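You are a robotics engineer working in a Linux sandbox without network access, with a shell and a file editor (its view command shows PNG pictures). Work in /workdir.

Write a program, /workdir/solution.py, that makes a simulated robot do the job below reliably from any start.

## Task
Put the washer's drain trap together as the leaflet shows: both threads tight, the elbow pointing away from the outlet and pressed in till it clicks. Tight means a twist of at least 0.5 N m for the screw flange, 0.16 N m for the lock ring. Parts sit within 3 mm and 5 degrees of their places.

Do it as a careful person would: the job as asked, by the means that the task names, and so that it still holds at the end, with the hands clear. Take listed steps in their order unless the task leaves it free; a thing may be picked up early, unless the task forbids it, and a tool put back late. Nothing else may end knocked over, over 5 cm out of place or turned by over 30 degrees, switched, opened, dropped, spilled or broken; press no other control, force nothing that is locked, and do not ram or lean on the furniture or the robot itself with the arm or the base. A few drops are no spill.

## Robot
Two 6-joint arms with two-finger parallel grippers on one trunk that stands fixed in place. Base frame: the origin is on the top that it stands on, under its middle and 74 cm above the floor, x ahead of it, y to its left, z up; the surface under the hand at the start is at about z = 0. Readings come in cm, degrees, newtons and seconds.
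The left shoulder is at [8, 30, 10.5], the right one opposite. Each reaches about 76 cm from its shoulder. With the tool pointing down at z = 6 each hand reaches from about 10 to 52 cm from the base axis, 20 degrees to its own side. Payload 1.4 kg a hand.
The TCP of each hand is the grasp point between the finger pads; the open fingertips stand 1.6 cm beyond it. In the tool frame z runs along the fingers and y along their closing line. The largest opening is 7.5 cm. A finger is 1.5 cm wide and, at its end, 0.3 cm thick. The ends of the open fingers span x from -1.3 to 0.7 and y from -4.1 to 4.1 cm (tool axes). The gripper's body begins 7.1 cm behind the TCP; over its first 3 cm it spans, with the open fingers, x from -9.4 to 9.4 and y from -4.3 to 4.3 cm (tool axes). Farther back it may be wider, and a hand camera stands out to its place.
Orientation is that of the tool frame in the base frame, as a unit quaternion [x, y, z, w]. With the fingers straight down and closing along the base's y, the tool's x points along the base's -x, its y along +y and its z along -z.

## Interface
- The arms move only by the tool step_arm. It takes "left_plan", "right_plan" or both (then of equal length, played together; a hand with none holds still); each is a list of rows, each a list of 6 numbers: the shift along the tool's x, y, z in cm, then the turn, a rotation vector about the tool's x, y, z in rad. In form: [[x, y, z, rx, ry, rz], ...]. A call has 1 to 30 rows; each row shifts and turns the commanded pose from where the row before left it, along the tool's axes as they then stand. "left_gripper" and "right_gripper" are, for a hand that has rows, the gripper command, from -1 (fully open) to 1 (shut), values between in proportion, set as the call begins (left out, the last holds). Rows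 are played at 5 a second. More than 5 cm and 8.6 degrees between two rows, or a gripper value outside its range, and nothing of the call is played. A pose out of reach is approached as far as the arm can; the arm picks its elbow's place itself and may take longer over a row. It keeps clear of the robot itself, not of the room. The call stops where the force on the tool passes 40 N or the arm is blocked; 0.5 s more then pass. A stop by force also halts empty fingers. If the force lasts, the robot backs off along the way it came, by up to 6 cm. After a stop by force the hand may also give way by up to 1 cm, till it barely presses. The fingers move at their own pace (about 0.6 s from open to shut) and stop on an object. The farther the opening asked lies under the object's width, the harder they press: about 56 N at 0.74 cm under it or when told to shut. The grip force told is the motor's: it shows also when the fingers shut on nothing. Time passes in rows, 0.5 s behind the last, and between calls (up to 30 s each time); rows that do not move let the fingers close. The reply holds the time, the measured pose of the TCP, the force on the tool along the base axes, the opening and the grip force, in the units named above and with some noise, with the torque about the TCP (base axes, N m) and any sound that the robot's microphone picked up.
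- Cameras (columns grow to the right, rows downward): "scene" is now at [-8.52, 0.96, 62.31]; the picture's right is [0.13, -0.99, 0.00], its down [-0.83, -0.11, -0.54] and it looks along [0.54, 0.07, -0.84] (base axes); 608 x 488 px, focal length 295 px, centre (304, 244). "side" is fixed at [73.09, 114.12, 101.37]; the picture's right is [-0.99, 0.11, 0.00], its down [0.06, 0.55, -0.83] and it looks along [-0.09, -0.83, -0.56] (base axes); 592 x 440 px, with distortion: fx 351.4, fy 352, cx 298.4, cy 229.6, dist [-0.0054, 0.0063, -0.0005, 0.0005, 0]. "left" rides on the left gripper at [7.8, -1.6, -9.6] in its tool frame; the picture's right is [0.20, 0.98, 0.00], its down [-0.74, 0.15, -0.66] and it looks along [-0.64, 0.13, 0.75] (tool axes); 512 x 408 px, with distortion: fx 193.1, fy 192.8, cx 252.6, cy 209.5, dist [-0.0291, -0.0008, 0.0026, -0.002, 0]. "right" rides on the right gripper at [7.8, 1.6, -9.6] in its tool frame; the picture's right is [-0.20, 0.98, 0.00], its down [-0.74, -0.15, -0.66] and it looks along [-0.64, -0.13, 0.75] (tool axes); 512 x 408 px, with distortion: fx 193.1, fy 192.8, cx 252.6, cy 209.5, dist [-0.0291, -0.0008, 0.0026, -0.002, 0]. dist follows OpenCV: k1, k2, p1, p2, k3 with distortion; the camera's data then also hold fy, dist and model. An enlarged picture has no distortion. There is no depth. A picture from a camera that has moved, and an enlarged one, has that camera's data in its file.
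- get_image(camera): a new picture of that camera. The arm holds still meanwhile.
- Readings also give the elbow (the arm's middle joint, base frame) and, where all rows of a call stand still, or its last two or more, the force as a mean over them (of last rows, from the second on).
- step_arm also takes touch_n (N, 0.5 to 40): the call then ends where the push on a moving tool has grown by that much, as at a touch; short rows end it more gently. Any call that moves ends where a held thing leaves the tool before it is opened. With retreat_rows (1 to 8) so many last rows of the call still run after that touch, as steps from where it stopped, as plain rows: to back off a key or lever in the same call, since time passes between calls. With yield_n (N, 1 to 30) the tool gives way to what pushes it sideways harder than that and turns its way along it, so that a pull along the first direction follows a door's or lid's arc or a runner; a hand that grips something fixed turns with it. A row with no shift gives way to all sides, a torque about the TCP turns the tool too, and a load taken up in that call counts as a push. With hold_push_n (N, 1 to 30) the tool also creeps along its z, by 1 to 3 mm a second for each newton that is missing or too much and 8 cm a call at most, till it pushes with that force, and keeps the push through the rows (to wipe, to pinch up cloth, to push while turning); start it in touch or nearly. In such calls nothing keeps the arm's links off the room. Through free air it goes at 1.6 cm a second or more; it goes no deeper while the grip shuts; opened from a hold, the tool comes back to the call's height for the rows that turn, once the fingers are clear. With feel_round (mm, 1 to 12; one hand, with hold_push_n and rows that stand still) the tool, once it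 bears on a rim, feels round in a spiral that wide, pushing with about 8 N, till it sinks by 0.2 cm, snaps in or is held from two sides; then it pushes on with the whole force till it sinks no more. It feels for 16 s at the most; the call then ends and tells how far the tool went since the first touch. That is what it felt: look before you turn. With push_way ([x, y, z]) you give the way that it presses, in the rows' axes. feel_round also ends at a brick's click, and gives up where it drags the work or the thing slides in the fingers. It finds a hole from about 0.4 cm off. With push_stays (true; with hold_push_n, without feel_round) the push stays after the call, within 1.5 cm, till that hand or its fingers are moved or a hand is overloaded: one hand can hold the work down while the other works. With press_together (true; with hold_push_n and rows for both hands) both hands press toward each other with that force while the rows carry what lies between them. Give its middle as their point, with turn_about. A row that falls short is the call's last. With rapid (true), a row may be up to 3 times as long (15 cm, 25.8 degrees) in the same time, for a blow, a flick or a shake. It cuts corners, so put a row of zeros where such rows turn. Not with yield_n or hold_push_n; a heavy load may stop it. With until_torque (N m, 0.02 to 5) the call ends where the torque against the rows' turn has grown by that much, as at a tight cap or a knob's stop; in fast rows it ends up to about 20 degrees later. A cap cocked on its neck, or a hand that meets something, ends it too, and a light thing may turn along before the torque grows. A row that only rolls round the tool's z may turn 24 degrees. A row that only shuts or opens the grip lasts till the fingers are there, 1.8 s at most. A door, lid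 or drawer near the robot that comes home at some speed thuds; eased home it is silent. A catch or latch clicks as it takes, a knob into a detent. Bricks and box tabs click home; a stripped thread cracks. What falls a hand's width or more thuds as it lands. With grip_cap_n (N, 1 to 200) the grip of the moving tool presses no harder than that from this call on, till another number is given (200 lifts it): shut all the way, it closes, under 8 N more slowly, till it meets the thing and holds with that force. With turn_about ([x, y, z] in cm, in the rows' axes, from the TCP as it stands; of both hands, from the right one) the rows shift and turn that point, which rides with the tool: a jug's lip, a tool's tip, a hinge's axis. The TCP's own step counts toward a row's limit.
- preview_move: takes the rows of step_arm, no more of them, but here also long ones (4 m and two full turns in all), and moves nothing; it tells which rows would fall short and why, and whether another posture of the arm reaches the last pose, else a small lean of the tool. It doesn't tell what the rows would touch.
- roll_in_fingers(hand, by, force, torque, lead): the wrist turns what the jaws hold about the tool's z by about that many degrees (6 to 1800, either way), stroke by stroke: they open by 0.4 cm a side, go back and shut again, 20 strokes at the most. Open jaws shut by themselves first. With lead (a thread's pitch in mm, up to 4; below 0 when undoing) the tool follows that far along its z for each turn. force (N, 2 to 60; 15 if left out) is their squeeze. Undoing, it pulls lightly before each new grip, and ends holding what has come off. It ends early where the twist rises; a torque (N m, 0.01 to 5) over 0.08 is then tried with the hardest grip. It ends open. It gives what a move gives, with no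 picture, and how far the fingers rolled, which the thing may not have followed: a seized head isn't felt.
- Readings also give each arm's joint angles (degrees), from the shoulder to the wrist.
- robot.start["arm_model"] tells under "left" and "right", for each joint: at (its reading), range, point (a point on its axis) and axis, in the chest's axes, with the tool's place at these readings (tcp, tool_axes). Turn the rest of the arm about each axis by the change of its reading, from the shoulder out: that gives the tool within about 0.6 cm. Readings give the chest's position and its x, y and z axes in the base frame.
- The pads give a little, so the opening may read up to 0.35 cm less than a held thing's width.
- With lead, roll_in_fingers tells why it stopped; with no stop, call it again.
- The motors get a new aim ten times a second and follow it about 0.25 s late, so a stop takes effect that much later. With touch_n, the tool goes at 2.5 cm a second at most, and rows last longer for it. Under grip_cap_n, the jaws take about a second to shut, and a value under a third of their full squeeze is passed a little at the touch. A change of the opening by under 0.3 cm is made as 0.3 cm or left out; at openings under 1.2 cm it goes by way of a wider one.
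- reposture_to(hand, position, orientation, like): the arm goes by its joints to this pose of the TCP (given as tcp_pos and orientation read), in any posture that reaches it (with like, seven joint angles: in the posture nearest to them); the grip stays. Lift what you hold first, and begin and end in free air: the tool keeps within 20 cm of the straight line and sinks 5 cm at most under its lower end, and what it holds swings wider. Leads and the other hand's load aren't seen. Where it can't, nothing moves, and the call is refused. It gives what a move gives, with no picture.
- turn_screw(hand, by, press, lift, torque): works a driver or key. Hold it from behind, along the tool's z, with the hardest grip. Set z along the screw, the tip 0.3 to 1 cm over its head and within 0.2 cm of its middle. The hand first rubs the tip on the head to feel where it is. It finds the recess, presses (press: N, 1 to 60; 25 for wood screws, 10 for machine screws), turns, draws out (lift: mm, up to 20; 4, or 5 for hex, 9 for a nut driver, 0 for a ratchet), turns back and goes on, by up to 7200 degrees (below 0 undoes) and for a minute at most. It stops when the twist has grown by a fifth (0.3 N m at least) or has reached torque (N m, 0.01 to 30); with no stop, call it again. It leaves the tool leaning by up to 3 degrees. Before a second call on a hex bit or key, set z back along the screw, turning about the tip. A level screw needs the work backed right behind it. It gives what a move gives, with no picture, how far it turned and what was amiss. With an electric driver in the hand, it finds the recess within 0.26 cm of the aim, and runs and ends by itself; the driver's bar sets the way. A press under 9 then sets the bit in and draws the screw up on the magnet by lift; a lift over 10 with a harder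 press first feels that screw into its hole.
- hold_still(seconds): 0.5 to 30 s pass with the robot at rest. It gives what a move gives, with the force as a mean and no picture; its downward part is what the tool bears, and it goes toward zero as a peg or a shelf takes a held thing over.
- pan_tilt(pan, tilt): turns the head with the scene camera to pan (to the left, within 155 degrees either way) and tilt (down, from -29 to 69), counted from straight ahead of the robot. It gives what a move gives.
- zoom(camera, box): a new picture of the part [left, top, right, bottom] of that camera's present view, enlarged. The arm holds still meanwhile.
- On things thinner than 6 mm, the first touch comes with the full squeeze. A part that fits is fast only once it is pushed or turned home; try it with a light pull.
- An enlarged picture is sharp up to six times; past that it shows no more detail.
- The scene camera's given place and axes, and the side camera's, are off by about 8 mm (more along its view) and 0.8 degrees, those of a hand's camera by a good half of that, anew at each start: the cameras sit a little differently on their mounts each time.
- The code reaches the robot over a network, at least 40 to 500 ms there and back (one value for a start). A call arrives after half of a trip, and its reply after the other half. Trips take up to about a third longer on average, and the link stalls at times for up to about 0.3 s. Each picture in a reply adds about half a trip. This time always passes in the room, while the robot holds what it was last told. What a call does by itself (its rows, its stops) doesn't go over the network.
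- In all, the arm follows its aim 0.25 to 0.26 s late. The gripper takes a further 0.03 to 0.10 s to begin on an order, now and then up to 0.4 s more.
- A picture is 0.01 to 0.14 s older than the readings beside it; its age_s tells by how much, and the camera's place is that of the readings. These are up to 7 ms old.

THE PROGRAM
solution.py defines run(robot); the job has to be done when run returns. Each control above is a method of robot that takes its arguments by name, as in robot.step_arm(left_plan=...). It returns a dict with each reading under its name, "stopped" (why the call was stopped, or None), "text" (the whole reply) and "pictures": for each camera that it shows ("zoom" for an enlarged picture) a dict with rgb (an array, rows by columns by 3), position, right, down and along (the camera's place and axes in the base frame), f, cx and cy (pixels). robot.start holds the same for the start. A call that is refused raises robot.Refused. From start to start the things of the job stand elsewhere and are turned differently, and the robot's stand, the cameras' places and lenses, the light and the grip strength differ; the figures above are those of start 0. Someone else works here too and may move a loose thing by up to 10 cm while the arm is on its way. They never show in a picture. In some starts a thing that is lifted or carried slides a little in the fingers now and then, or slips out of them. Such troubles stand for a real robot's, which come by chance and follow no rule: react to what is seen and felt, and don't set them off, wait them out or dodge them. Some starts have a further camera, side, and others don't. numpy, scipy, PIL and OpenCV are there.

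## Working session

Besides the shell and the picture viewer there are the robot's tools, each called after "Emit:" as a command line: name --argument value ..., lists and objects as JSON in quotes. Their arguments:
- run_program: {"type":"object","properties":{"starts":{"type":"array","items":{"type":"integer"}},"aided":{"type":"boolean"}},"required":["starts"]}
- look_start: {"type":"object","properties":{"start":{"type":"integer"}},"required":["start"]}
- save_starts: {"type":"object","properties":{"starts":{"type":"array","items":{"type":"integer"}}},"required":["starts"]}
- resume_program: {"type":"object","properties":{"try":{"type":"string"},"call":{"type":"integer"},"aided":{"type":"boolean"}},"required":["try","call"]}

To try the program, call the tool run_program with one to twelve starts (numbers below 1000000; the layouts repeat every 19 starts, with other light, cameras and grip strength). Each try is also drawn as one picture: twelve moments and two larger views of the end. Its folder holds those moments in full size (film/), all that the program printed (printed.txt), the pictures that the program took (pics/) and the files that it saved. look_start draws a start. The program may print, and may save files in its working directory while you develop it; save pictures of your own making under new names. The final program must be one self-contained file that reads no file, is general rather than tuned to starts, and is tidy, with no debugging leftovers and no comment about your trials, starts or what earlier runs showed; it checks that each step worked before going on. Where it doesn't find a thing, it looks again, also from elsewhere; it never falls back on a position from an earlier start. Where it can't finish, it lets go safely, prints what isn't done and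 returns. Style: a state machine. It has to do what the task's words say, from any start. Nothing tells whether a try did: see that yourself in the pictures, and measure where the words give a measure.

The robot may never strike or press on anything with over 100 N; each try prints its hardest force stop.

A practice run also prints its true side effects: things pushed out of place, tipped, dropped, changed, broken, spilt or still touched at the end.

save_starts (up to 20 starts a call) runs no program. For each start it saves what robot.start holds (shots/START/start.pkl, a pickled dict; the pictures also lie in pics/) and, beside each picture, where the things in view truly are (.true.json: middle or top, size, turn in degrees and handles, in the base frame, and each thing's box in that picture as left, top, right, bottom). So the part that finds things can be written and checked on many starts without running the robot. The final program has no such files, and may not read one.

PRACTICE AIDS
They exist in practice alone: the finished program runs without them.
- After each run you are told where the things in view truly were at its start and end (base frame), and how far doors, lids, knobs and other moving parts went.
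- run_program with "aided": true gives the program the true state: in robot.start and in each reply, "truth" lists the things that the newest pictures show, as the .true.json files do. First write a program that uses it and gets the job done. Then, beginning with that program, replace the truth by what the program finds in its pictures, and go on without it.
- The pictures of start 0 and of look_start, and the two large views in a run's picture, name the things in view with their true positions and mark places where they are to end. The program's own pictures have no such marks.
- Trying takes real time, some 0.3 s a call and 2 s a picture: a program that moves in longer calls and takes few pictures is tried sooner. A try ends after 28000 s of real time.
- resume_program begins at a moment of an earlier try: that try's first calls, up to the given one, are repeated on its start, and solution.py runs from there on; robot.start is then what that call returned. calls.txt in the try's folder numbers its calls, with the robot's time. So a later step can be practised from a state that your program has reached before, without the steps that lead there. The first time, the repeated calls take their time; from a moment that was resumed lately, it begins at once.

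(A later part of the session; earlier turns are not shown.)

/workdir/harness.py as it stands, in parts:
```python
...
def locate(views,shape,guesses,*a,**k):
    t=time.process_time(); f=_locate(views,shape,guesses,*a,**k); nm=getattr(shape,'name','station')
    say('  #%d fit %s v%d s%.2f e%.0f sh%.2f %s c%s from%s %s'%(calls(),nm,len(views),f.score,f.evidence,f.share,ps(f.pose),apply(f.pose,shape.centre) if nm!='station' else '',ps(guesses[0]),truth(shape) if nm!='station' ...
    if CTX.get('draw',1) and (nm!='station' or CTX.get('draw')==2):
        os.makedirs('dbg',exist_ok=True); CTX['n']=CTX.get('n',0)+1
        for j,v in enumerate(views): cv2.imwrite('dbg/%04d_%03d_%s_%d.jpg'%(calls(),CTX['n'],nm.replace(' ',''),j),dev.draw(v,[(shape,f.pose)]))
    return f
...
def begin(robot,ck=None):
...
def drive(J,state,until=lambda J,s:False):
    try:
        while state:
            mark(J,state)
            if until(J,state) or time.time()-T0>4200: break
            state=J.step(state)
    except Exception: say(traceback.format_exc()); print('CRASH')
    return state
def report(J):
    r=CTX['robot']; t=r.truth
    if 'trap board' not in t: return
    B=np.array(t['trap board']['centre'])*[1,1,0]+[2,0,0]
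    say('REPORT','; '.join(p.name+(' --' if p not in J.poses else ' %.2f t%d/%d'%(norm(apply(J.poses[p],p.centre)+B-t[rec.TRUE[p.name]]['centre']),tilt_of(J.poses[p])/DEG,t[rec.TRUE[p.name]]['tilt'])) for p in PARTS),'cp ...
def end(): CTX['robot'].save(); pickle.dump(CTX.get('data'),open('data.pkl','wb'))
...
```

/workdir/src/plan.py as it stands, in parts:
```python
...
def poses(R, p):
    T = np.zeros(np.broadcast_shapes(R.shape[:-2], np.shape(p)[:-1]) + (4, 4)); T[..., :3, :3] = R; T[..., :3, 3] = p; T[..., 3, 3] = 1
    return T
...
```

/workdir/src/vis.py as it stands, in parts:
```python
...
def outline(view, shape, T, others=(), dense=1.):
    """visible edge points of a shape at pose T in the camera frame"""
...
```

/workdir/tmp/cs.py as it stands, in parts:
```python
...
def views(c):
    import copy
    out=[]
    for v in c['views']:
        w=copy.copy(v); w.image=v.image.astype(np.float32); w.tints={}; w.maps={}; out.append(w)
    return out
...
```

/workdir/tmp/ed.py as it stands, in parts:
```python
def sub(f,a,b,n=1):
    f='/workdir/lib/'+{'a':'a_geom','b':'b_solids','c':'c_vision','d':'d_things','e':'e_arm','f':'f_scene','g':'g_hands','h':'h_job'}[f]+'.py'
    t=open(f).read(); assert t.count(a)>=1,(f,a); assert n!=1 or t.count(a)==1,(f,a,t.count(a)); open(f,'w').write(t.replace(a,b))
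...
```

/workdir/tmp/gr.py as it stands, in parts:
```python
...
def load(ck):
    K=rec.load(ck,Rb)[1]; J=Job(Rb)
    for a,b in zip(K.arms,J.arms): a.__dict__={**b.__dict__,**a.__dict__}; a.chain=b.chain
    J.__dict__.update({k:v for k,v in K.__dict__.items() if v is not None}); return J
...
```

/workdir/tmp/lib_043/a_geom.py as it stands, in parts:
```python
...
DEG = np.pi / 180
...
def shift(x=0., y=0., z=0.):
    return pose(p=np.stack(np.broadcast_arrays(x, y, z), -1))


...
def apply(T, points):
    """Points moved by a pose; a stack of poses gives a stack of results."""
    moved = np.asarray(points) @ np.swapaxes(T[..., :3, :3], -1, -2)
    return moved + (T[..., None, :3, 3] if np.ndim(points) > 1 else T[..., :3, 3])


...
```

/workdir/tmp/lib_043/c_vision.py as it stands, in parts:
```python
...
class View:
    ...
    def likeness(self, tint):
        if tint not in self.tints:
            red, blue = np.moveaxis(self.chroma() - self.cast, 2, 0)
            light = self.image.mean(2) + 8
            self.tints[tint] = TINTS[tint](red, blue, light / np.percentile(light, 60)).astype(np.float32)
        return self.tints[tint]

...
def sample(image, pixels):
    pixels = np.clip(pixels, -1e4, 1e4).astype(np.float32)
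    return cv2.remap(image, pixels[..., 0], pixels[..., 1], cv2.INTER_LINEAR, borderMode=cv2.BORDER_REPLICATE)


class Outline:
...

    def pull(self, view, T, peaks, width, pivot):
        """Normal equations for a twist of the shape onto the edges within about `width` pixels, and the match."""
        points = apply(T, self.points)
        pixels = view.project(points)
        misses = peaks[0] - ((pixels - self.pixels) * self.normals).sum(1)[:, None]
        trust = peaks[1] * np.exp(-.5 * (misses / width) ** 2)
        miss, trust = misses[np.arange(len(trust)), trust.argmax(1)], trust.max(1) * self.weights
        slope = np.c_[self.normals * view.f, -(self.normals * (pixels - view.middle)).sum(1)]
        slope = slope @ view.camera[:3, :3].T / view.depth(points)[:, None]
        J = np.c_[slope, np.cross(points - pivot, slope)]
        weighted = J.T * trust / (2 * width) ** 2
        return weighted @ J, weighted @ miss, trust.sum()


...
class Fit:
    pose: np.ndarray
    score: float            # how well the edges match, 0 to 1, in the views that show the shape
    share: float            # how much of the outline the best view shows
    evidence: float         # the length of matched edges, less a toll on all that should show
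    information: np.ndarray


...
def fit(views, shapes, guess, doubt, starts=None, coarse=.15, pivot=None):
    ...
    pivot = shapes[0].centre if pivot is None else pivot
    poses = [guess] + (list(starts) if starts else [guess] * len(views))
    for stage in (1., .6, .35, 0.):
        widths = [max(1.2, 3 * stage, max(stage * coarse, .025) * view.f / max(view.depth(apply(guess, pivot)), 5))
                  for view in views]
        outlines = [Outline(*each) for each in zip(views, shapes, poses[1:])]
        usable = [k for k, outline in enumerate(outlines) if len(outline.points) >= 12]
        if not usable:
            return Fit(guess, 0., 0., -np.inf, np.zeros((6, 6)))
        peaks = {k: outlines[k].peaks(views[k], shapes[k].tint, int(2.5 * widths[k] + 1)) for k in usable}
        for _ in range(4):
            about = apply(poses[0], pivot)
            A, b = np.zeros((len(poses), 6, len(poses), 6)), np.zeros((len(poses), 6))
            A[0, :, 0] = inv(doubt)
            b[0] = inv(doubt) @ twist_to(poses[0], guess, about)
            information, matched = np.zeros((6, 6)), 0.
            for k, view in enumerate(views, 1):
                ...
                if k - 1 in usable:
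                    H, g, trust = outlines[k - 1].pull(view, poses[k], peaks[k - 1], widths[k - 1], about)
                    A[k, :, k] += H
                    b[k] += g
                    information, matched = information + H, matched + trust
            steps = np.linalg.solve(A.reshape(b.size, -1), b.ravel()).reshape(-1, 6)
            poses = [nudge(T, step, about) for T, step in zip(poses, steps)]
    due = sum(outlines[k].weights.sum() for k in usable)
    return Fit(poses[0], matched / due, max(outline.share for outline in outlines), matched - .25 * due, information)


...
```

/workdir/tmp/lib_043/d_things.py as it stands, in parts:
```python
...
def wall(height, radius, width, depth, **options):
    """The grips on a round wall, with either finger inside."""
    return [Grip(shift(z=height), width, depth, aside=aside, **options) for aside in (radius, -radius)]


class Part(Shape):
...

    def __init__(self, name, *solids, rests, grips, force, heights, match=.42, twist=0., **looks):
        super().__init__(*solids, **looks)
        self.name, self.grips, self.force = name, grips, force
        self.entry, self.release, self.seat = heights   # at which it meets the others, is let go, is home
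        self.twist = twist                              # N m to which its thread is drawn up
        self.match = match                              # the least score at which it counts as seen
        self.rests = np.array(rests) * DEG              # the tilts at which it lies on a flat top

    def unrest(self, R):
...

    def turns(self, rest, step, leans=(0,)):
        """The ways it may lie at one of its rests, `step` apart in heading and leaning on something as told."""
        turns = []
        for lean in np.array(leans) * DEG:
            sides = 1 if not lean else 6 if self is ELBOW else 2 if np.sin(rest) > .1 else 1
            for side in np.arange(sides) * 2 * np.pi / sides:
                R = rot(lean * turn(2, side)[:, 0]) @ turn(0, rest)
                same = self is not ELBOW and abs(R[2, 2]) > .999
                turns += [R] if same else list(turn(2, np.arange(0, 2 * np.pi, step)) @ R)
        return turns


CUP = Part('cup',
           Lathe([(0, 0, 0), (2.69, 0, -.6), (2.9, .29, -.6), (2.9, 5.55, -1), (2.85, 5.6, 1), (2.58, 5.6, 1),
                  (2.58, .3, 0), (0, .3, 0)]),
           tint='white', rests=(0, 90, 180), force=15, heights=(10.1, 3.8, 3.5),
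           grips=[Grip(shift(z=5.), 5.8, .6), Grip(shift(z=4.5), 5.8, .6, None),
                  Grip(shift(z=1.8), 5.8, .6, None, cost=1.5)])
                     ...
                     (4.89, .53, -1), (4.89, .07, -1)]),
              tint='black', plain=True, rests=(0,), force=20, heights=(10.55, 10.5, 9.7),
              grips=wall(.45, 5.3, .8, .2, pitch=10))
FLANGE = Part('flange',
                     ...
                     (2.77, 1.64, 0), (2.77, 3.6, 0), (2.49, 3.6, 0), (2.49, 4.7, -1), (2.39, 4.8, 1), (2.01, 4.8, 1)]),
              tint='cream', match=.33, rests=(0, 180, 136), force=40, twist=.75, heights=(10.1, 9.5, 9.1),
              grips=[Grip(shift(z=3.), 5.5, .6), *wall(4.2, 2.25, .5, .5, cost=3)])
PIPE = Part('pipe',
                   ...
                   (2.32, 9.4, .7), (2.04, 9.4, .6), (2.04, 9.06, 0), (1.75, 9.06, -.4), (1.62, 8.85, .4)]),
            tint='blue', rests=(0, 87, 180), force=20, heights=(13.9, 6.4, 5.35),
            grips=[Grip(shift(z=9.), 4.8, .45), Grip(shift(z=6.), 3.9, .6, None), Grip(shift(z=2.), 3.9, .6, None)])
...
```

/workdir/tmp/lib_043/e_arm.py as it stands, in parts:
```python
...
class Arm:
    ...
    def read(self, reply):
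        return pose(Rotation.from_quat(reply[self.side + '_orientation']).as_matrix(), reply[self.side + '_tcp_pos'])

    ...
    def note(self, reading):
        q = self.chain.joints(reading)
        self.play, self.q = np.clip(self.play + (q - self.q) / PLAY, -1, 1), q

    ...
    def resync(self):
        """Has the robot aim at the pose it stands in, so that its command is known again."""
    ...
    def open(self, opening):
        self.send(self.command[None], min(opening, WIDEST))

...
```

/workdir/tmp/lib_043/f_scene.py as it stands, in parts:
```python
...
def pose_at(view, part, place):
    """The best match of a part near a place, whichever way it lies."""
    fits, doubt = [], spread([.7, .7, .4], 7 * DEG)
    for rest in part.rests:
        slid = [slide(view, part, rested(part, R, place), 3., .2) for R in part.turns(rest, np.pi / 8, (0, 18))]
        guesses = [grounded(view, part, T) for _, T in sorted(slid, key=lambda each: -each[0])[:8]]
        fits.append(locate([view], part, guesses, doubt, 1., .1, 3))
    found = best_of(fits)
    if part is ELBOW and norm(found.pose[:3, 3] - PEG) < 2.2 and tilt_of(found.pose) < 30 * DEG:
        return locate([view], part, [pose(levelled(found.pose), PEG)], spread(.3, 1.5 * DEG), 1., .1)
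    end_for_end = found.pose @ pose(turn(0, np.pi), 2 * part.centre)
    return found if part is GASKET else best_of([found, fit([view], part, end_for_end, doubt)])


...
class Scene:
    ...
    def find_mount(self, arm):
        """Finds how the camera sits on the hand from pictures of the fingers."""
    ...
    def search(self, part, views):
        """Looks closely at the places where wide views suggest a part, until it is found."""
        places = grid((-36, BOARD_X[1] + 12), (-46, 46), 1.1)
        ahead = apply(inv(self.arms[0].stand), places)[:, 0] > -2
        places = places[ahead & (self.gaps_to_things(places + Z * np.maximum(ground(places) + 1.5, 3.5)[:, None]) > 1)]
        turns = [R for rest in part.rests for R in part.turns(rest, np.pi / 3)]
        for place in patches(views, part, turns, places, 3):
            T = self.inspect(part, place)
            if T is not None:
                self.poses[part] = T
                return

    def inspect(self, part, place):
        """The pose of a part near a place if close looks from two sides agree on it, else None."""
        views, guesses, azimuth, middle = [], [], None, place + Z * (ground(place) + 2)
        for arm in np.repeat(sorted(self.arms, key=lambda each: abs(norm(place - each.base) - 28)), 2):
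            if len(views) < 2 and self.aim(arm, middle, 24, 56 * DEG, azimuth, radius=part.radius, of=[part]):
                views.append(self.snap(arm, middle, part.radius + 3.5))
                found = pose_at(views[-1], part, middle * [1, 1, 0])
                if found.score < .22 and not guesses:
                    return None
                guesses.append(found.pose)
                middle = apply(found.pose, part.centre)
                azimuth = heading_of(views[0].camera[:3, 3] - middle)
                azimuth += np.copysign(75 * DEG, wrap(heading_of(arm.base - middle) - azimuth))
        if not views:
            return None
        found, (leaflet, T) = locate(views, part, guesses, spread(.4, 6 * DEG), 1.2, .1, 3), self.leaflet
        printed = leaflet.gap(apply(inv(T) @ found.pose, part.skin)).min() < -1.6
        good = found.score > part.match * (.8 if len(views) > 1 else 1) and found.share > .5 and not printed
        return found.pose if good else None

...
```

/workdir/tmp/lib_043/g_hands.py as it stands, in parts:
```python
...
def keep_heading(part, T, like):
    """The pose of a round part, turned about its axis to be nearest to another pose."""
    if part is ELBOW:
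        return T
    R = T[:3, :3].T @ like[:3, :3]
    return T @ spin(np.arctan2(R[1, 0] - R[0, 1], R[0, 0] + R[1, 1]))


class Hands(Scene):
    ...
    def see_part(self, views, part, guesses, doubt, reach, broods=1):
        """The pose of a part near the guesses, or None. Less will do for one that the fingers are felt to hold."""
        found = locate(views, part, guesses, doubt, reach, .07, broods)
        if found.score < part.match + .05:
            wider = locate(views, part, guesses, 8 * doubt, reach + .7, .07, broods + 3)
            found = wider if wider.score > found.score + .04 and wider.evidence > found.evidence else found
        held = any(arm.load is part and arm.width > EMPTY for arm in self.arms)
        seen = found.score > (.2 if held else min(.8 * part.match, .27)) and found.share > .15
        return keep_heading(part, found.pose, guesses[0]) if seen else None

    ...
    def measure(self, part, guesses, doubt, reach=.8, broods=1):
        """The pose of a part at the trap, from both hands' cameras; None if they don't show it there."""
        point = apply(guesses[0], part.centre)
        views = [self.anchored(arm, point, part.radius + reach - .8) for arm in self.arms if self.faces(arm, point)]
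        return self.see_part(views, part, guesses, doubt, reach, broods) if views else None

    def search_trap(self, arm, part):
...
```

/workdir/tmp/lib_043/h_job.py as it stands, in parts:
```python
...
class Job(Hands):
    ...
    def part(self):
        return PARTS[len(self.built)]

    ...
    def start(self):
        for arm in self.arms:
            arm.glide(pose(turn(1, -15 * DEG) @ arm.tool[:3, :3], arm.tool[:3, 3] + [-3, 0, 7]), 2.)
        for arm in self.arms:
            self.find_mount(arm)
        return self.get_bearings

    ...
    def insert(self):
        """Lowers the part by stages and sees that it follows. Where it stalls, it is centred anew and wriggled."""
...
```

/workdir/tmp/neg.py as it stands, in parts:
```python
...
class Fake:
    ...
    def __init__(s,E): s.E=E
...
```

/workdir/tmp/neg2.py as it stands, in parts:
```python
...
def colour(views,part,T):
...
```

```bash
cd /workdir && cat lib/e_arm.py; sed -n '186,196p' runs/043_start63/calls.txt | cut -c1-160
```

```text
from d_things import *


# -------------------------------------------------------------------------------------------------------------- arms

WIDEST = 7.5
FRICTION = np.array([.3, .83, .7, .8, .55, .55]) * DEG   # how far each joint trails its command
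SAG = np.array([0, 0, .3, 0, 0, 0]) * DEG
STIFFNESS = np.array([80., 80, 80, 10, 10, 10])          # N m for each rad that a command leads its joint
SUBSETS = np.arange(1, 64)[:, None] >> np.arange(6) & 1  # every choice of joints
PLAY = np.array([.16, .03, .06, .14, .11, .14]) * DEG    # how far each link trails its motor for the gear's play,
FLEX = np.array([.11, .09, .08, .05, .15, .25])          # and what share of the motor's pull it trails besides
# Deviations of an arm's errors: joint zeros, trailing, the base's place and lean, the tool's place and turn.
ERRORS = np.r_[np.array([1, 1, 1, 2, 2, 2.5]) * DEG, [.25] * 6, [.5] * 3, [.45 * DEG] * 3, [.15] * 3, [.3 * DEG] * 3]


class Trouble(Exception):
    """A step did not work out."""


class OutOfReach(Trouble):
    """A move would take a joint past its end."""


class Dropped(Trouble):
    """A part has slipped out of the fingers."""


class Chain:
    """An arm's kinematics. Joints: heading, upper arm from upright, elbow, wrist pitch, wrist side, roll."""

    def __init__(self, start, side):
        model, used = start['arm_model'][side], [0, 1, 3, 4, 5, 6]
        chest = pose(np.array(start['chest axes']).T, start['chest position'])
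        points = apply(chest, np.array(model['point'])[used])
        axes = unit(np.array(model['axis'])[used] @ chest[:3, :3].T)
        tool = chest @ pose(Rotation.from_matrix(np.array(model['tool_axes']).T).as_matrix(), model['tcp'])
        wrist = points[5] + axes[5] * ((points[4] - points[5]) @ axes[5])
        self.wrist, self.base = apply(inv(tool), wrist), np.r_[points[0, :2], points[1, 2]]
        self.shoulder = norm(points[1, :2] - points[0, :2])
        self.lengths = norm(np.diff([points[1], points[2], points[3], wrist], axis=0))
        q = self.joints(tool)
        sense = np.sign((self.frames(q)[2] * axes).sum(1))
        travel = (np.array(model['range']) - np.array(model['at'])[:, None])[used] * DEG
        self.limits = np.sort(q[:, None] + sense[:, None] * travel, 1)
        self.limits[:, 0] = np.maximum(self.limits[:, 0], np.array([-130, -55, 12, -180, -180, -180]) * DEG)
        self.limits[0, 1] = min(self.limits[0, 1], 130 * DEG)       # over the table, and never at full stretch

    def frames(self, q):
        """The tool's pose; the shoulder, elbow and both wrist points; the joints' axes."""
        H, lean = turn(2, q[..., 0]), np.cumsum(q[..., 1:4], -1)[..., None]
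        out = H[..., None, :, 0]
        links = self.lengths[:, None] * (np.sin(lean) * out + np.cos(lean) * Z)
        points = self.base + np.cumsum(np.concatenate([self.shoulder * out, links], -2), -2)
        forearm = H @ turn(1, lean[..., 2, 0])
        R = forearm @ turn(0, q[..., 4]) @ turn(2, q[..., 5])
        axes = np.stack([H[..., 2], H[..., 1], H[..., 1], H[..., 1], forearm[..., 0], R[..., 2]], -2)
        return pose(R, points[..., 3, :] - R @ self.wrist), points, axes

    def tool(self, q):
        return self.frames(q)[0]

    def joints(self, T):
        """The joint angles for tool poses; where one is out of reach, the elbow's is past its limits."""
        wrist = apply(T, self.wrist) - self.base
        heading = heading_of(wrist)
        M = turn(2, -heading) @ T[..., :3, :3]
        pitch = (np.arctan2(M[..., 0, 2], M[..., 2, 2]) + 1) % (2 * np.pi) - 1
        upper, fore, last = self.lengths
        r, z = norm(wrist[..., :2]) - self.shoulder - last * np.sin(pitch), wrist[..., 2] - last * np.cos(pitch)
        cos = np.clip((r * r + z * z - upper ** 2 - fore ** 2) / (2 * upper * fore), -1, 1)
        elbow = np.arccos(cos)
        lean = np.arctan2(r, z) - np.arctan2(fore * np.sin(elbow), upper + fore * cos)
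        return np.stack([heading, lean, elbow, pitch - lean - elbow, np.arcsin(np.clip(-M[..., 1, 2], -1, 1)),
                         np.arctan2(M[..., 1, 0], M[..., 1, 1])], -1)

    def margin(self, q):
        """The least angle left to a joint's end, or to where the wrist would pass over the arm's own base."""
        ahead = (np.sin(np.cumsum(q[..., 1:4], -1)) @ self.lengths + self.shoulder - 4) / 20
        return np.minimum(np.minimum(q - self.limits[:, 0], self.limits[:, 1] - q).min(-1), ahead)


def hand_balls(width, camera):
    """Balls (x, y, z, radius) that cover a hand, in the tool's frame."""
    balls = []
    for z, thick in ((1.42, .3), (.7, .42), (-.1, .58), (-1., .78), (-2., 1.15), (-3.2, 1.65), (-4.7, 2.2)):
        edge = -.55 - .89 * (1.57 - z) + thick / 2
        for x in np.linspace(.7 - thick / 2, edge, 2 + int((.7 - edge) / (thick + .9))):
            balls += [(x, side * (width + thick) / 2, z, thick / 2) for side in (1, -1)]
    for x in np.linspace(-.4, -8.4, 4):
        balls += [(x, side * (width / 2 + 1.1), -6.5, 1.4) for side in (1, -1)]
        balls += [(x, y, -7.7, 1.4) for y in (-3.2, 0, 3.2)]
    balls += [(-4.4, 0, z, 3.4) for z in (-10.5, -13.5, -16.5)] + [(-8.3, 0, -9.5, 2.)]
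    balls += [(8.5, camera[1], -10.4, 2.), (5.2, .8 * camera[1], -11.3, 1.1), (2., .5 * camera[1], -12., 1.1)]
    return np.array(balls)


class Arm:
    """One arm. Its poses are true ones in the station's frame, as far as its errors are known."""

    def __init__(self, robot, side):
        self.robot, self.side, self.chain = robot, side, Chain(robot.start, side)
        self.lens = robot.start['pictures'][side]
        self.command = self.read(robot.start)
        self.reply, self.q, self.play = robot.start, self.chain.joints(self.command), np.zeros(6)
        self.given_mount = self.mount = inv(self.command) @ camera_pose(self.lens)
        self.stand, self.errors = np.eye(4), np.zeros(len(ERRORS))
        self.opening, self.cast = WIDEST, np.zeros(2)
        self.load, self.hold = None, None       # the part in the hand and its pose in the tool's frame
        self.bias = np.zeros(6)                 # what the joints have fallen short by when coming down on a pose
        self.unsure = False                     # the robot has changed its command by itself
        self.hindered = False                   # it did not go all the way in the last call
        self.clicked = False

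    def read(self, reply):
        return pose(Rotation.from_quat(reply[self.side + '_orientation']).as_matrix(), reply[self.side + '_tcp_pos'])

    @property
    def width(self):
        return self.reply[self.side + '_gripper_width']

    @property
    def tool(self):
        return self.tool_at(self.q, self.trail)

    @property
    def base(self):
        return apply(self.stand, self.chain.base)

    def true_frames(self):
        """What goes before and after the nominal chain."""
        base = pose(p=self.chain.base)
        return self.stand @ base @ from_twist(self.errors[12:18]) @ inv(base), from_twist(self.errors[18:])

    @property
    def trail(self):
        return PLAY * self.play + FLEX * self.pull

    def lag(self, trail):
        return self.errors[:6] - (1 + self.errors[6:12]) * trail

    def tool_at(self, q, trail=0.):
        before, after = self.true_frames()
        return before @ self.chain.tool(q + self.lag(trail)) @ after

    def joints_for(self, T, trail=0.):
        before, after = self.true_frames()
        return self.chain.joints(inv(before) @ T @ inv(after)) - self.lag(trail)

    def balls(self, q, width=None):
        """Centres and radii of balls round the hand and the links; the upper arm's are the last five."""
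        hand = hand_balls(self.width if width is None else width, self.mount[:3, 3])
        points = self.chain.frames(q + self.lag(0.))[1]
        links = [points[..., k, None, :] + t[:, None] * (points[..., k + 1, None, :] - points[..., k, None, :])
                 for k, t in ((2, np.array([.4, .8])), (1, np.linspace(.2, 1, 5)), (0, np.linspace(0, 1, 5)))]
        links = apply(self.true_frames()[0], np.concatenate(links, -2))
        return (np.concatenate([apply(self.tool_at(q), hand[:, :3]), links], -2),
                np.r_[hand[:, 3], 3.8, 3.8, np.full(10, 4.6)])

    def note(self, reading):
        q = self.chain.joints(reading)
        self.play, self.q = np.clip(self.play + (q - self.q) / PLAY, -1, 1), q

    def plan(self, commands):
        poses = np.concatenate([[self.command], commands])
        return {self.side + '_plan': twist_to(np.eye(4), inv(poses[:-1]) @ poses[1:], np.zeros(3)).round(5).tolist()}

    def would_follow(self, way):
        """Whether the robot, which keeps clear of itself, would go through joint waypoints."""
        path = np.concatenate([np.linspace(a, b, 30 // len(way) + 1)[1:] for a, b in zip([self.q, *way], way)])
        return 'short' not in self.robot.preview_move(**self.plan(self.chain.tool(path)))['text']

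    def send(self, commands, opening=None, **options):
        """Plays commanded poses as rows. True if they ended at the torque asked for; any other stop is trouble."""
        if opening is not None:
            self.opening = opening
            options[self.side + '_gripper'] = float(np.clip(1 - 2 * opening / WIDEST, -1, 1))
        pieces = []
        for a, b in zip([self.command, *commands], commands):
            step = twist_to(a, b, a[:3, 3])
            pieces.append(between(a, b, int(max(norm(step[:3]) / 4.5, norm(step[3:]) / .145)) + 1, np.zeros(3)))
        commands = np.concatenate(pieces)
        for first in range(0, len(commands), 30):
            self.reply = self.robot.step_arm(**self.plan(commands[first:first + 30]), **options)
            self.note(self.read(self.reply))
            self.command, text = commands[:first + 30][-1], self.reply['text']
            self.clicked |= bool(re.search(r'heard:.*(snap|click)', text))
            self.hindered = 'out of reach' in text
            self.unsure |= self.hindered
            if self.reply['stopped'] or 'commanded pose is now' in text:
                self.command, self.unsure = self.read(self.reply), True
                if 'torque grew' in text:
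                    return True
                if 'left the tool' in text:
                    raise Dropped('the %s hand lost what it held' % self.side)
                raise Trouble('the %s arm was stopped' % self.side)
        return False

    def resync(self):
        """Has the robot aim at the pose it stands in, so that its command is known again."""
        if not self.unsure:
            return
        self.command, self.unsure = self.read(self.reply), False
        position, orientation, like = [self.reply[self.side + '_' + name]
                                       for name in ('tcp_pos', 'orientation', 'joint angles')]
        with suppress(self.robot.Refused):
            self.reply = self.robot.reposture_to(hand=self.side, position=position, orientation=orientation, like=like)
            self.note(self.read(self.reply))

    @property
    def friction(self):
        """How far the joints trail their command; the shoulder's share grows with the hand's distance."""
        reach = norm(apply(self.chain.tool(self.q), -10 * Z)[:2] - self.chain.base[:2]) - self.chain.shoulder
        return FRICTION * [1, max(reach / 30, .3), 1, 1, 1, 1]

    @property
    def pull(self):
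        """How far the joints' commands lead them."""
        return self.chain.joints(self.command) - self.q + SAG

    def aims(self, q):
        return self.chain.tool(np.clip(q - SAG, *(self.chain.limits + [.3 * DEG, -.3 * DEG]).T))

    def follow(self, path, touching=False, **options):
        """Moves through joint angles, leading each joint by what its friction takes."""
        friction, leads = self.friction, [self.pull]
        for step in np.diff([self.q, *path], axis=0):
            leads.append(np.clip(leads[-1] + 8 * step, -friction, friction))
        stopped = self.send(self.aims(path + leads[1:]), **options)
        self.unsure |= not touching and (np.abs(self.q - path[-1]) > friction + 2 * DEG).any()
        return stopped

    def swing(self, goal, pace=3.):
        """Moves straight in joint space, by `pace` a row at most."""
        fine = self.chain.tool(np.linspace(self.q, goal, 21))
        steps = twist_to(np.eye(4), inv(fine[:-1]) @ fine[1:], np.zeros(3))
        count = int(20 * max(norm(steps[:, :3]).max() / pace, norm(steps[:, 3:]).max() / (pace * 2.3 * DEG))) + 1
        self.follow(np.linspace(self.q, goal, count + 1)[1:])

    def trace(self, poses, **options):
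        """Moves the tool through poses."""
        most = PLAY + FLEX * self.friction
        trail = np.clip(self.trail + self.joints_for(poses[-1], self.trail) - self.q, -most, most)
        path = self.joints_for(poses, trail)
        if self.chain.margin(path).min() < -1 * DEG:
            raise OutOfReach('the %s arm cannot reach' % self.side)
        return self.follow(path, **options)

    def glide(self, goal, pace=1., pivot=np.zeros(3), **options):
        """Moves the tool straight to a pose, by `pace` a row at most."""
        twist = twist_to(self.tool, goal, self.tool[:3, 3])
        count = int(max(norm(twist[:3]) / pace, norm(twist[3:]) / (min(pace, 2) * 3.5 * DEG))) + 1
        self.trace(between(self.tool, goal, count, pivot), **options)

    def settle(self, goal, point=np.zeros(3), within=.08, height=.12, tries=8):
        """Brings a point of the tool that near its goal. Each step moves few joints, best those already pulling."""
        weights = 1 / np.array([.05, .05, .75 * height, DEG, DEG, 2 * DEG])
        stuck = np.zeros(6)
        for _ in range(tries):
            about, pull, friction = apply(self.tool, point), self.pull, self.friction
            miss = twist_to(self.tool, goal, about)
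            if norm(miss[:2]) < within and abs(miss[2]) < height and norm(miss[3:5]) < 1.5 * DEG:
                break
            if self.hindered:
                raise Trouble('the %s arm cannot get there' % self.side)
            rates = twist_to(self.tool, self.tool_at(self.q + 1e-3 * np.eye(6), self.trail), about) / 1e-3
            J = rates * weights * SUBSETS[..., None]
            normal = J @ J.transpose(0, 2, 1) + np.eye(6) / DEG ** 2
            steps = np.linalg.solve(normal, J @ (miss * weights)[:, None])[..., 0]
            costs = norm((steps @ rates - miss) * weights) ** 2 + norm(steps / DEG) ** 2
            step = steps[(costs + (SUBSETS * np.where(steps * pull > 0, .5, 1.5)).sum(1)).argmin()]
            way = np.sign(step)
            more = np.maximum(.8 * np.abs(step), .25 * friction * stuck)
            lead, before = way * (np.clip(pull * way, .55 * friction, friction + 1.5 * DEG) + more), self.q
            self.send(self.aims(self.q + np.where(way != 0, lead, .5 * pull))[None])
            stuck = (way != 0) & (np.abs(self.q - before) < .03 * DEG)

    def dip(self, goal, gain):
        """Comes down on a pose with each joint from the same side every time, and learns what that misses by."""
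        q = self.joints_for(goal)
        side = self.joints_for(shift(z=1.2) @ goal) - q
        if self.chain.margin(np.array([q, q + side])).min() < 0:
            raise OutOfReach('the %s arm cannot reach' % self.side)
        side = np.where(side < -.15 * DEG, -1, 1) * np.maximum(np.abs(side), .8 * DEG)
        aim = self.joints_for(goal, -np.sign(side) * (PLAY + FLEX * self.friction)) + self.bias
        self.follow(aim + np.array([1, 1, .66, .33, 0])[:, None] * side)
        self.bias = np.clip(self.bias + gain * (self.joints_for(goal, self.trail) - self.q), -2 * DEG, 2 * DEG)

    def sink(self, depth):
        """Goes on straight down after a dip, with the joints pulling just as they do."""
        poses = shift(z=-np.linspace(0, depth, int(depth / .3) + 2)[1:]) @ self.tool
        self.send(self.aims(self.joints_for(poses, self.trail) + self.pull))

    def leads(self, q, point, force):
        """How far the commands have to lead the joints for a point of the tool to press straight down."""
        tool, points, axes = self.chain.frames(q)
        levers = apply(tool, point)[..., None, :] - points[..., [0, 0, 1, 2, 3, 3], :]
        return -np.cross(axes, levers)[..., 2] / 100 * force / STIFFNESS

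    def bear(self, point, force):
        """Presses straight down with a point of the tool, and leaves the hand where it is."""
        lead = self.leads(self.q, point, force)
        self.send(np.array([self.aims(self.q + lead + np.clip(lead, -self.friction, self.friction))] * 3))

    def lean(self, motion):
        """Moves the command alone, by a motion in the station's frame, and so changes how the tool presses."""
        frame = self.read(self.reply) @ inv(self.tool)
        self.send(np.array([frame @ motion @ inv(frame) @ self.command] * 3))

    @property
    def at_ease(self):
        """The command that takes the motors' pull off the joints, so that the hand stays put."""
        return self.aims(self.q + np.clip(self.pull, -.4 * self.friction, .4 * self.friction))

    def relax(self):
        self.send(self.at_ease[None])

    def open(self, opening):
        self.send(self.command[None], min(opening, WIDEST))

    def shut(self, force):
        """Shuts the fingers and waits for their force."""
        self.send(np.array([self.at_ease] * 4), 0., grip_cap_n=force)
        for _ in range(2):
            if self.reply[self.side + '_grasp_force'] < .75 * force:
                self.send(np.array([self.command] * 2))
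186 320.7 s zoom
187 322.6 s step_arm
188 322.8 s zoom
189 325.1 s step_arm
190 328.0 s step_arm
191 328.2 s zoom
192 330.4 s step_arm
193 330.5 s zoom
194 332.1 s step_arm
195 332.2 s zoom
196 337.7 s step_arm
```

```bash
cd /workdir/tmp && cat ed.py && cat > e44.py <<'E'
from ed import *
sub('c','''    def pull(self, view, T, peaks, width, pivot):''','''    def lining(self, view, tint):
        """How well the pixels just inside the contour suit a tint."""
        return sample(view.likeness(tint), self.pixels[None] - 4 * self.normals)[0, self.contour] if tint else []

    def pull(self, view, T, peaks, width, pivot):''')
sub('c','''    share: float            # how much of the outline the best view shows
''','''    share: float            # how much of the outline the best view shows
    colour: float           # how well its colour matches, 0 to 1
''')
sub('c','''Fit(guess, 0., 0., -np.inf, np.zeros((6, 6)))''','''Fit(guess, 0., 0., 0., -np.inf, np.zeros((6, 6)))''')
sub('c','''    return Fit(poses[0], matched / due, max(outline.share for outline in outlines), matched - .25 * due, information)
''','''    lining = np.concatenate([outlines[k].lining(views[k], shapes[k].tint) for k in usable])
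    return Fit(poses[0], matched / due, max(outline.share for outline in outlines), lining.sum() / (len(lining) + 1),
               matched - .25 * due, information)
''')
sub('d','''    def __init__(self, name, *solids, rests, grips, force, heights, match=.42, twist=0., **looks):''',
'''    def __init__(self, name, *solids, rests, grips, force, heights, leans=(0, 18), match=.42, twist=0., **looks):''')
sub('d','''        self.rests = np.array(rests) * DEG              # the tilts at which it lies on a flat top
''','''        self.rests = np.array(rests) * DEG              # the tilts at which it lies on a flat top,
        self.leans = np.array(leans) * DEG              # and by which it may lean on something besides

    def suits(self, found):
        """Whether a fit has the part's colour. The pale ones are too like the pot to be told by it."""
        return found.colour >= {'black': .4, 'blue': .1, 'green': .1, 'orange': .1}.get(self.tint, 0)
''')
sub('d','''    def turns(self, rest, step, leans=(0,)):''','''    def turns(self, rest, step, leans):''')
sub('d','''        for lean in np.array(leans) * DEG:''','''        for lean in leans:''')
sub('d','''tint='black', plain=True, rests=(0,), force=20, heights=(10.55, 10.5, 9.7),
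              grips=wall(.45, 5.3, .8, .2, pitch=10))''','''tint='black', plain=True, rests=(0,), leans=(0, 18, 34, 50, 66, 82), force=20,
              heights=(10.55, 10.5, 9.7), grips=wall(.45, 5.3, .8, .2, pitch=10))''')
sub('d','''tint='cream', match=.33, rests=(0, 180, 136), force=40, twist=.75, heights=(10.1, 9.5, 9.1),
              grips=[''','''tint='cream', match=.33, rests=(0, 180, 136), leans=(0, 18, 38), force=40, twist=.75,
              heights=(10.1, 9.5, 9.1), grips=[''')
sub('d','''tint='blue', rests=(0, 87, 180), force=20,''','''tint='blue', rests=(0, 87, 180), leans=(0, 18, 38), force=20,''')
sub('f','''for R in part.turns(rest, np.pi / 8, (0, 18))]''','''for R in part.turns(rest, np.pi / 8, part.leans)]''')
sub('f','''for R in part.turns(rest, np.pi / 3)]''','''for R in part.turns(rest, np.pi / 3, part.leans[::3])]''')
sub('f','''        good = found.score > part.match * (.8 if len(views) > 1 else 1) and found.share > .5 and not printed
        return found.pose if good else None''','''        good = found.score > part.match * (.8 if len(views) > 1 else 1) and found.share > .5 and part.suits(found)
        return found.pose if good and not printed else None''')
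sub('g','''        seen = found.score > (.2 if held else min(.8 * part.match, .27)) and found.share > .15
        return keep_heading(part, found.pose, guesses[0]) if seen else None''','''        seen = found.score > .2 if held else found.score > min(.8 * part.match, .27) and part.suits(found)
        return keep_heading(part, found.pose, guesses[0]) if seen and found.share > .15 else None''')
sub('g','''        return self.see_part(views, part, guesses, doubt, reach, broods) if views else None
''','''        T = self.see_part(views, part, guesses, doubt, reach, broods) if views else None
        return None if T is None or apply(T, part.centre)[2] < part.seat + part.centre[2] - .7 else T
''')
E
python e44.py; grep -n "Fit(" ../lib/*.py
```

```text
def sub(f,a,b,n=1):
    f='/workdir/lib/'+{'a':'a_geom','b':'b_solids','c':'c_vision','d':'d_things','e':'e_arm','f':'f_scene','g':'g_hands','h':'h_job'}[f]+'.py'
    t=open(f).read(); assert t.count(a)>=1,(f,a); assert n!=1 or t.count(a)==1,(f,a,t.count(a)); open(f,'w').write(t.replace(a,b))
def cut(f,a,b,new):
    f='/workdir/lib/'+{'a':'a_geom','b':'b_solids','c':'c_vision','d':'d_things','e':'e_arm','f':'f_scene','g':'g_hands','h':'h_job'}[f]+'.py'
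    t=open(f).read(); assert t.count(a)==1,(a,t.count(a)); i=t.index(a); j=t.index(b,i+1); open(f,'w').write(t[:i]+new+t[j:])
../lib/c_vision.py:196:            return Fit(guess, 0., 0., 0., -np.inf, np.zeros((6, 6)))
../lib/c_vision.py:219:    return Fit(poses[0], matched / due, max(outline.share for outline in outlines), lining.sum() / (len(lining) + 1),
```

Emit:
save_starts --starts '[63]'

```text
shots/63: start.pkl, pics/000_scene.true.json, pics/000_right.true.json, pics/000_left.true.json, pics/000_side.true.json
```

```bash
cd /workdir && sed -i "s/say('  #%d fit %s v%d s%.2f e%.0f sh%.2f %s c%s from%s %s'%(calls(),nm,len(views),f.score,/say('  #%d fit %s v%d s%.2f k%.2f e%.0f sh%.2f %s c%s from%s %s'%(calls(),nm,len(views),f.score,f.colour,/" harness.py && grep -c "k%.2f" harness.py && cp solution.py tmp/solution_043.py && cat > solution.py <<'E'
import sys; sys.path.insert(0,'/workdir')
from harness import *
def run(robot):
    now=robot.start; robot.start=pickle.load(open('/workdir/shots/63/start.pkl','rb'))
    J,s=begin(robot)
    for a in J.arms:
        a.reply=now; a.command=a.read(now); a.note(a.command); a.unsure=True
    J.arms[0].resync(); J.arms[1].resync()
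    for a in J.arms: J.find_mount(a)
    s=drive(J,J.get_bearings,lambda J,s:s==J.take_stock)
    J.built=[CUP]; J.poses[CUP]=shift(z=CUP.seat)
    s=drive(J,s,lambda J,s:len(J.built)==2)
    report(J); end()
E
```

```text
1
```

Emit:
resume_program --try "043_start63" --call 196 --aided true

```text
start 63: the program ran to its end; ended at 575 s after 129 calls; force stops 0; side effects: none; picture: runs/045_start63/film.png
truly, at the start (base frame, cm): water seal cup middle [45.4, -16.1, 3.7], turned 148.0 degrees; flange gasket middle [40.0, 18.0, 2.4], turned -90.0 degrees; odour pipe middle [40.0, -25.3, 5.6], turned -175.0 degrees; lint basket middle [17.3, 11.3, 2.7], turned 132.0 degrees; rubber bush middle [13.0, 1.5, 1.1], turned -40.0 degrees; screw flange middle [28.0, -23.9, 3.3], turned 66.0 degrees; lock ring middle [28.7, 21.6, 2.6], turned 45.0 degrees; hose elbow middle [15.9, -9.0, 1.7], turned 153.0 degrees; trap pot middle [36.5, -2.4, 5.5], turned -90.0 degrees; trap board middle [34.5, -3.0, 1.5], turned -90.0 degrees; yellow t-shirt middle [35.0, -58.1, 0.2], its own corners (two of the hem, then the upper outer ends) [[51.7, -35.0, 0.2], [18.4, -35.0, 0.2], [9.8, -69.6, 0.3], [60.2, -69.6, 0.3]], the middle of its top edge [35.0, -78.4, 0.2], 100% lying open; trap leaflet middle [64.2, -8.1, 13.3], turned -88.0 degrees; clothes tray middle [65.6, 7.2, -16.7], turned -90.0 degrees
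truly, at the end (base frame, cm): water seal cup middle [36.6, -3.1, 6.3], turned 167.0 degrees; flange gasket middle [36.4, -3.1, 10.0], turned -127.0 degrees; odour pipe middle [40.0, -25.3, 5.6], turned -175.0 degrees; lint basket middle [17.3, 11.3, 2.7], turned 132.0 degrees; rubber bush middle [13.0, 1.5, 1.1], turned -40.0 degrees; screw flange middle [28.0, -23.9, 3.3], turned 66.0 degrees; lock ring middle [28.7, 21.6, 2.6], turned 45.0 degrees; hose elbow middle [15.9, -9.0, 1.7], turned 153.0 degrees; trap pot middle [36.5, -2.4, 5.5], turned -90.0 degrees; trap board middle [34.5, -3.0, 1.5], turned -90.0 degrees; trap leaflet middle [64.2, -8.1, 13.3], turned -88.0 degrees; clothes tray middle [65.6, 7.2, -16.7], turned -90.0 degrees
```

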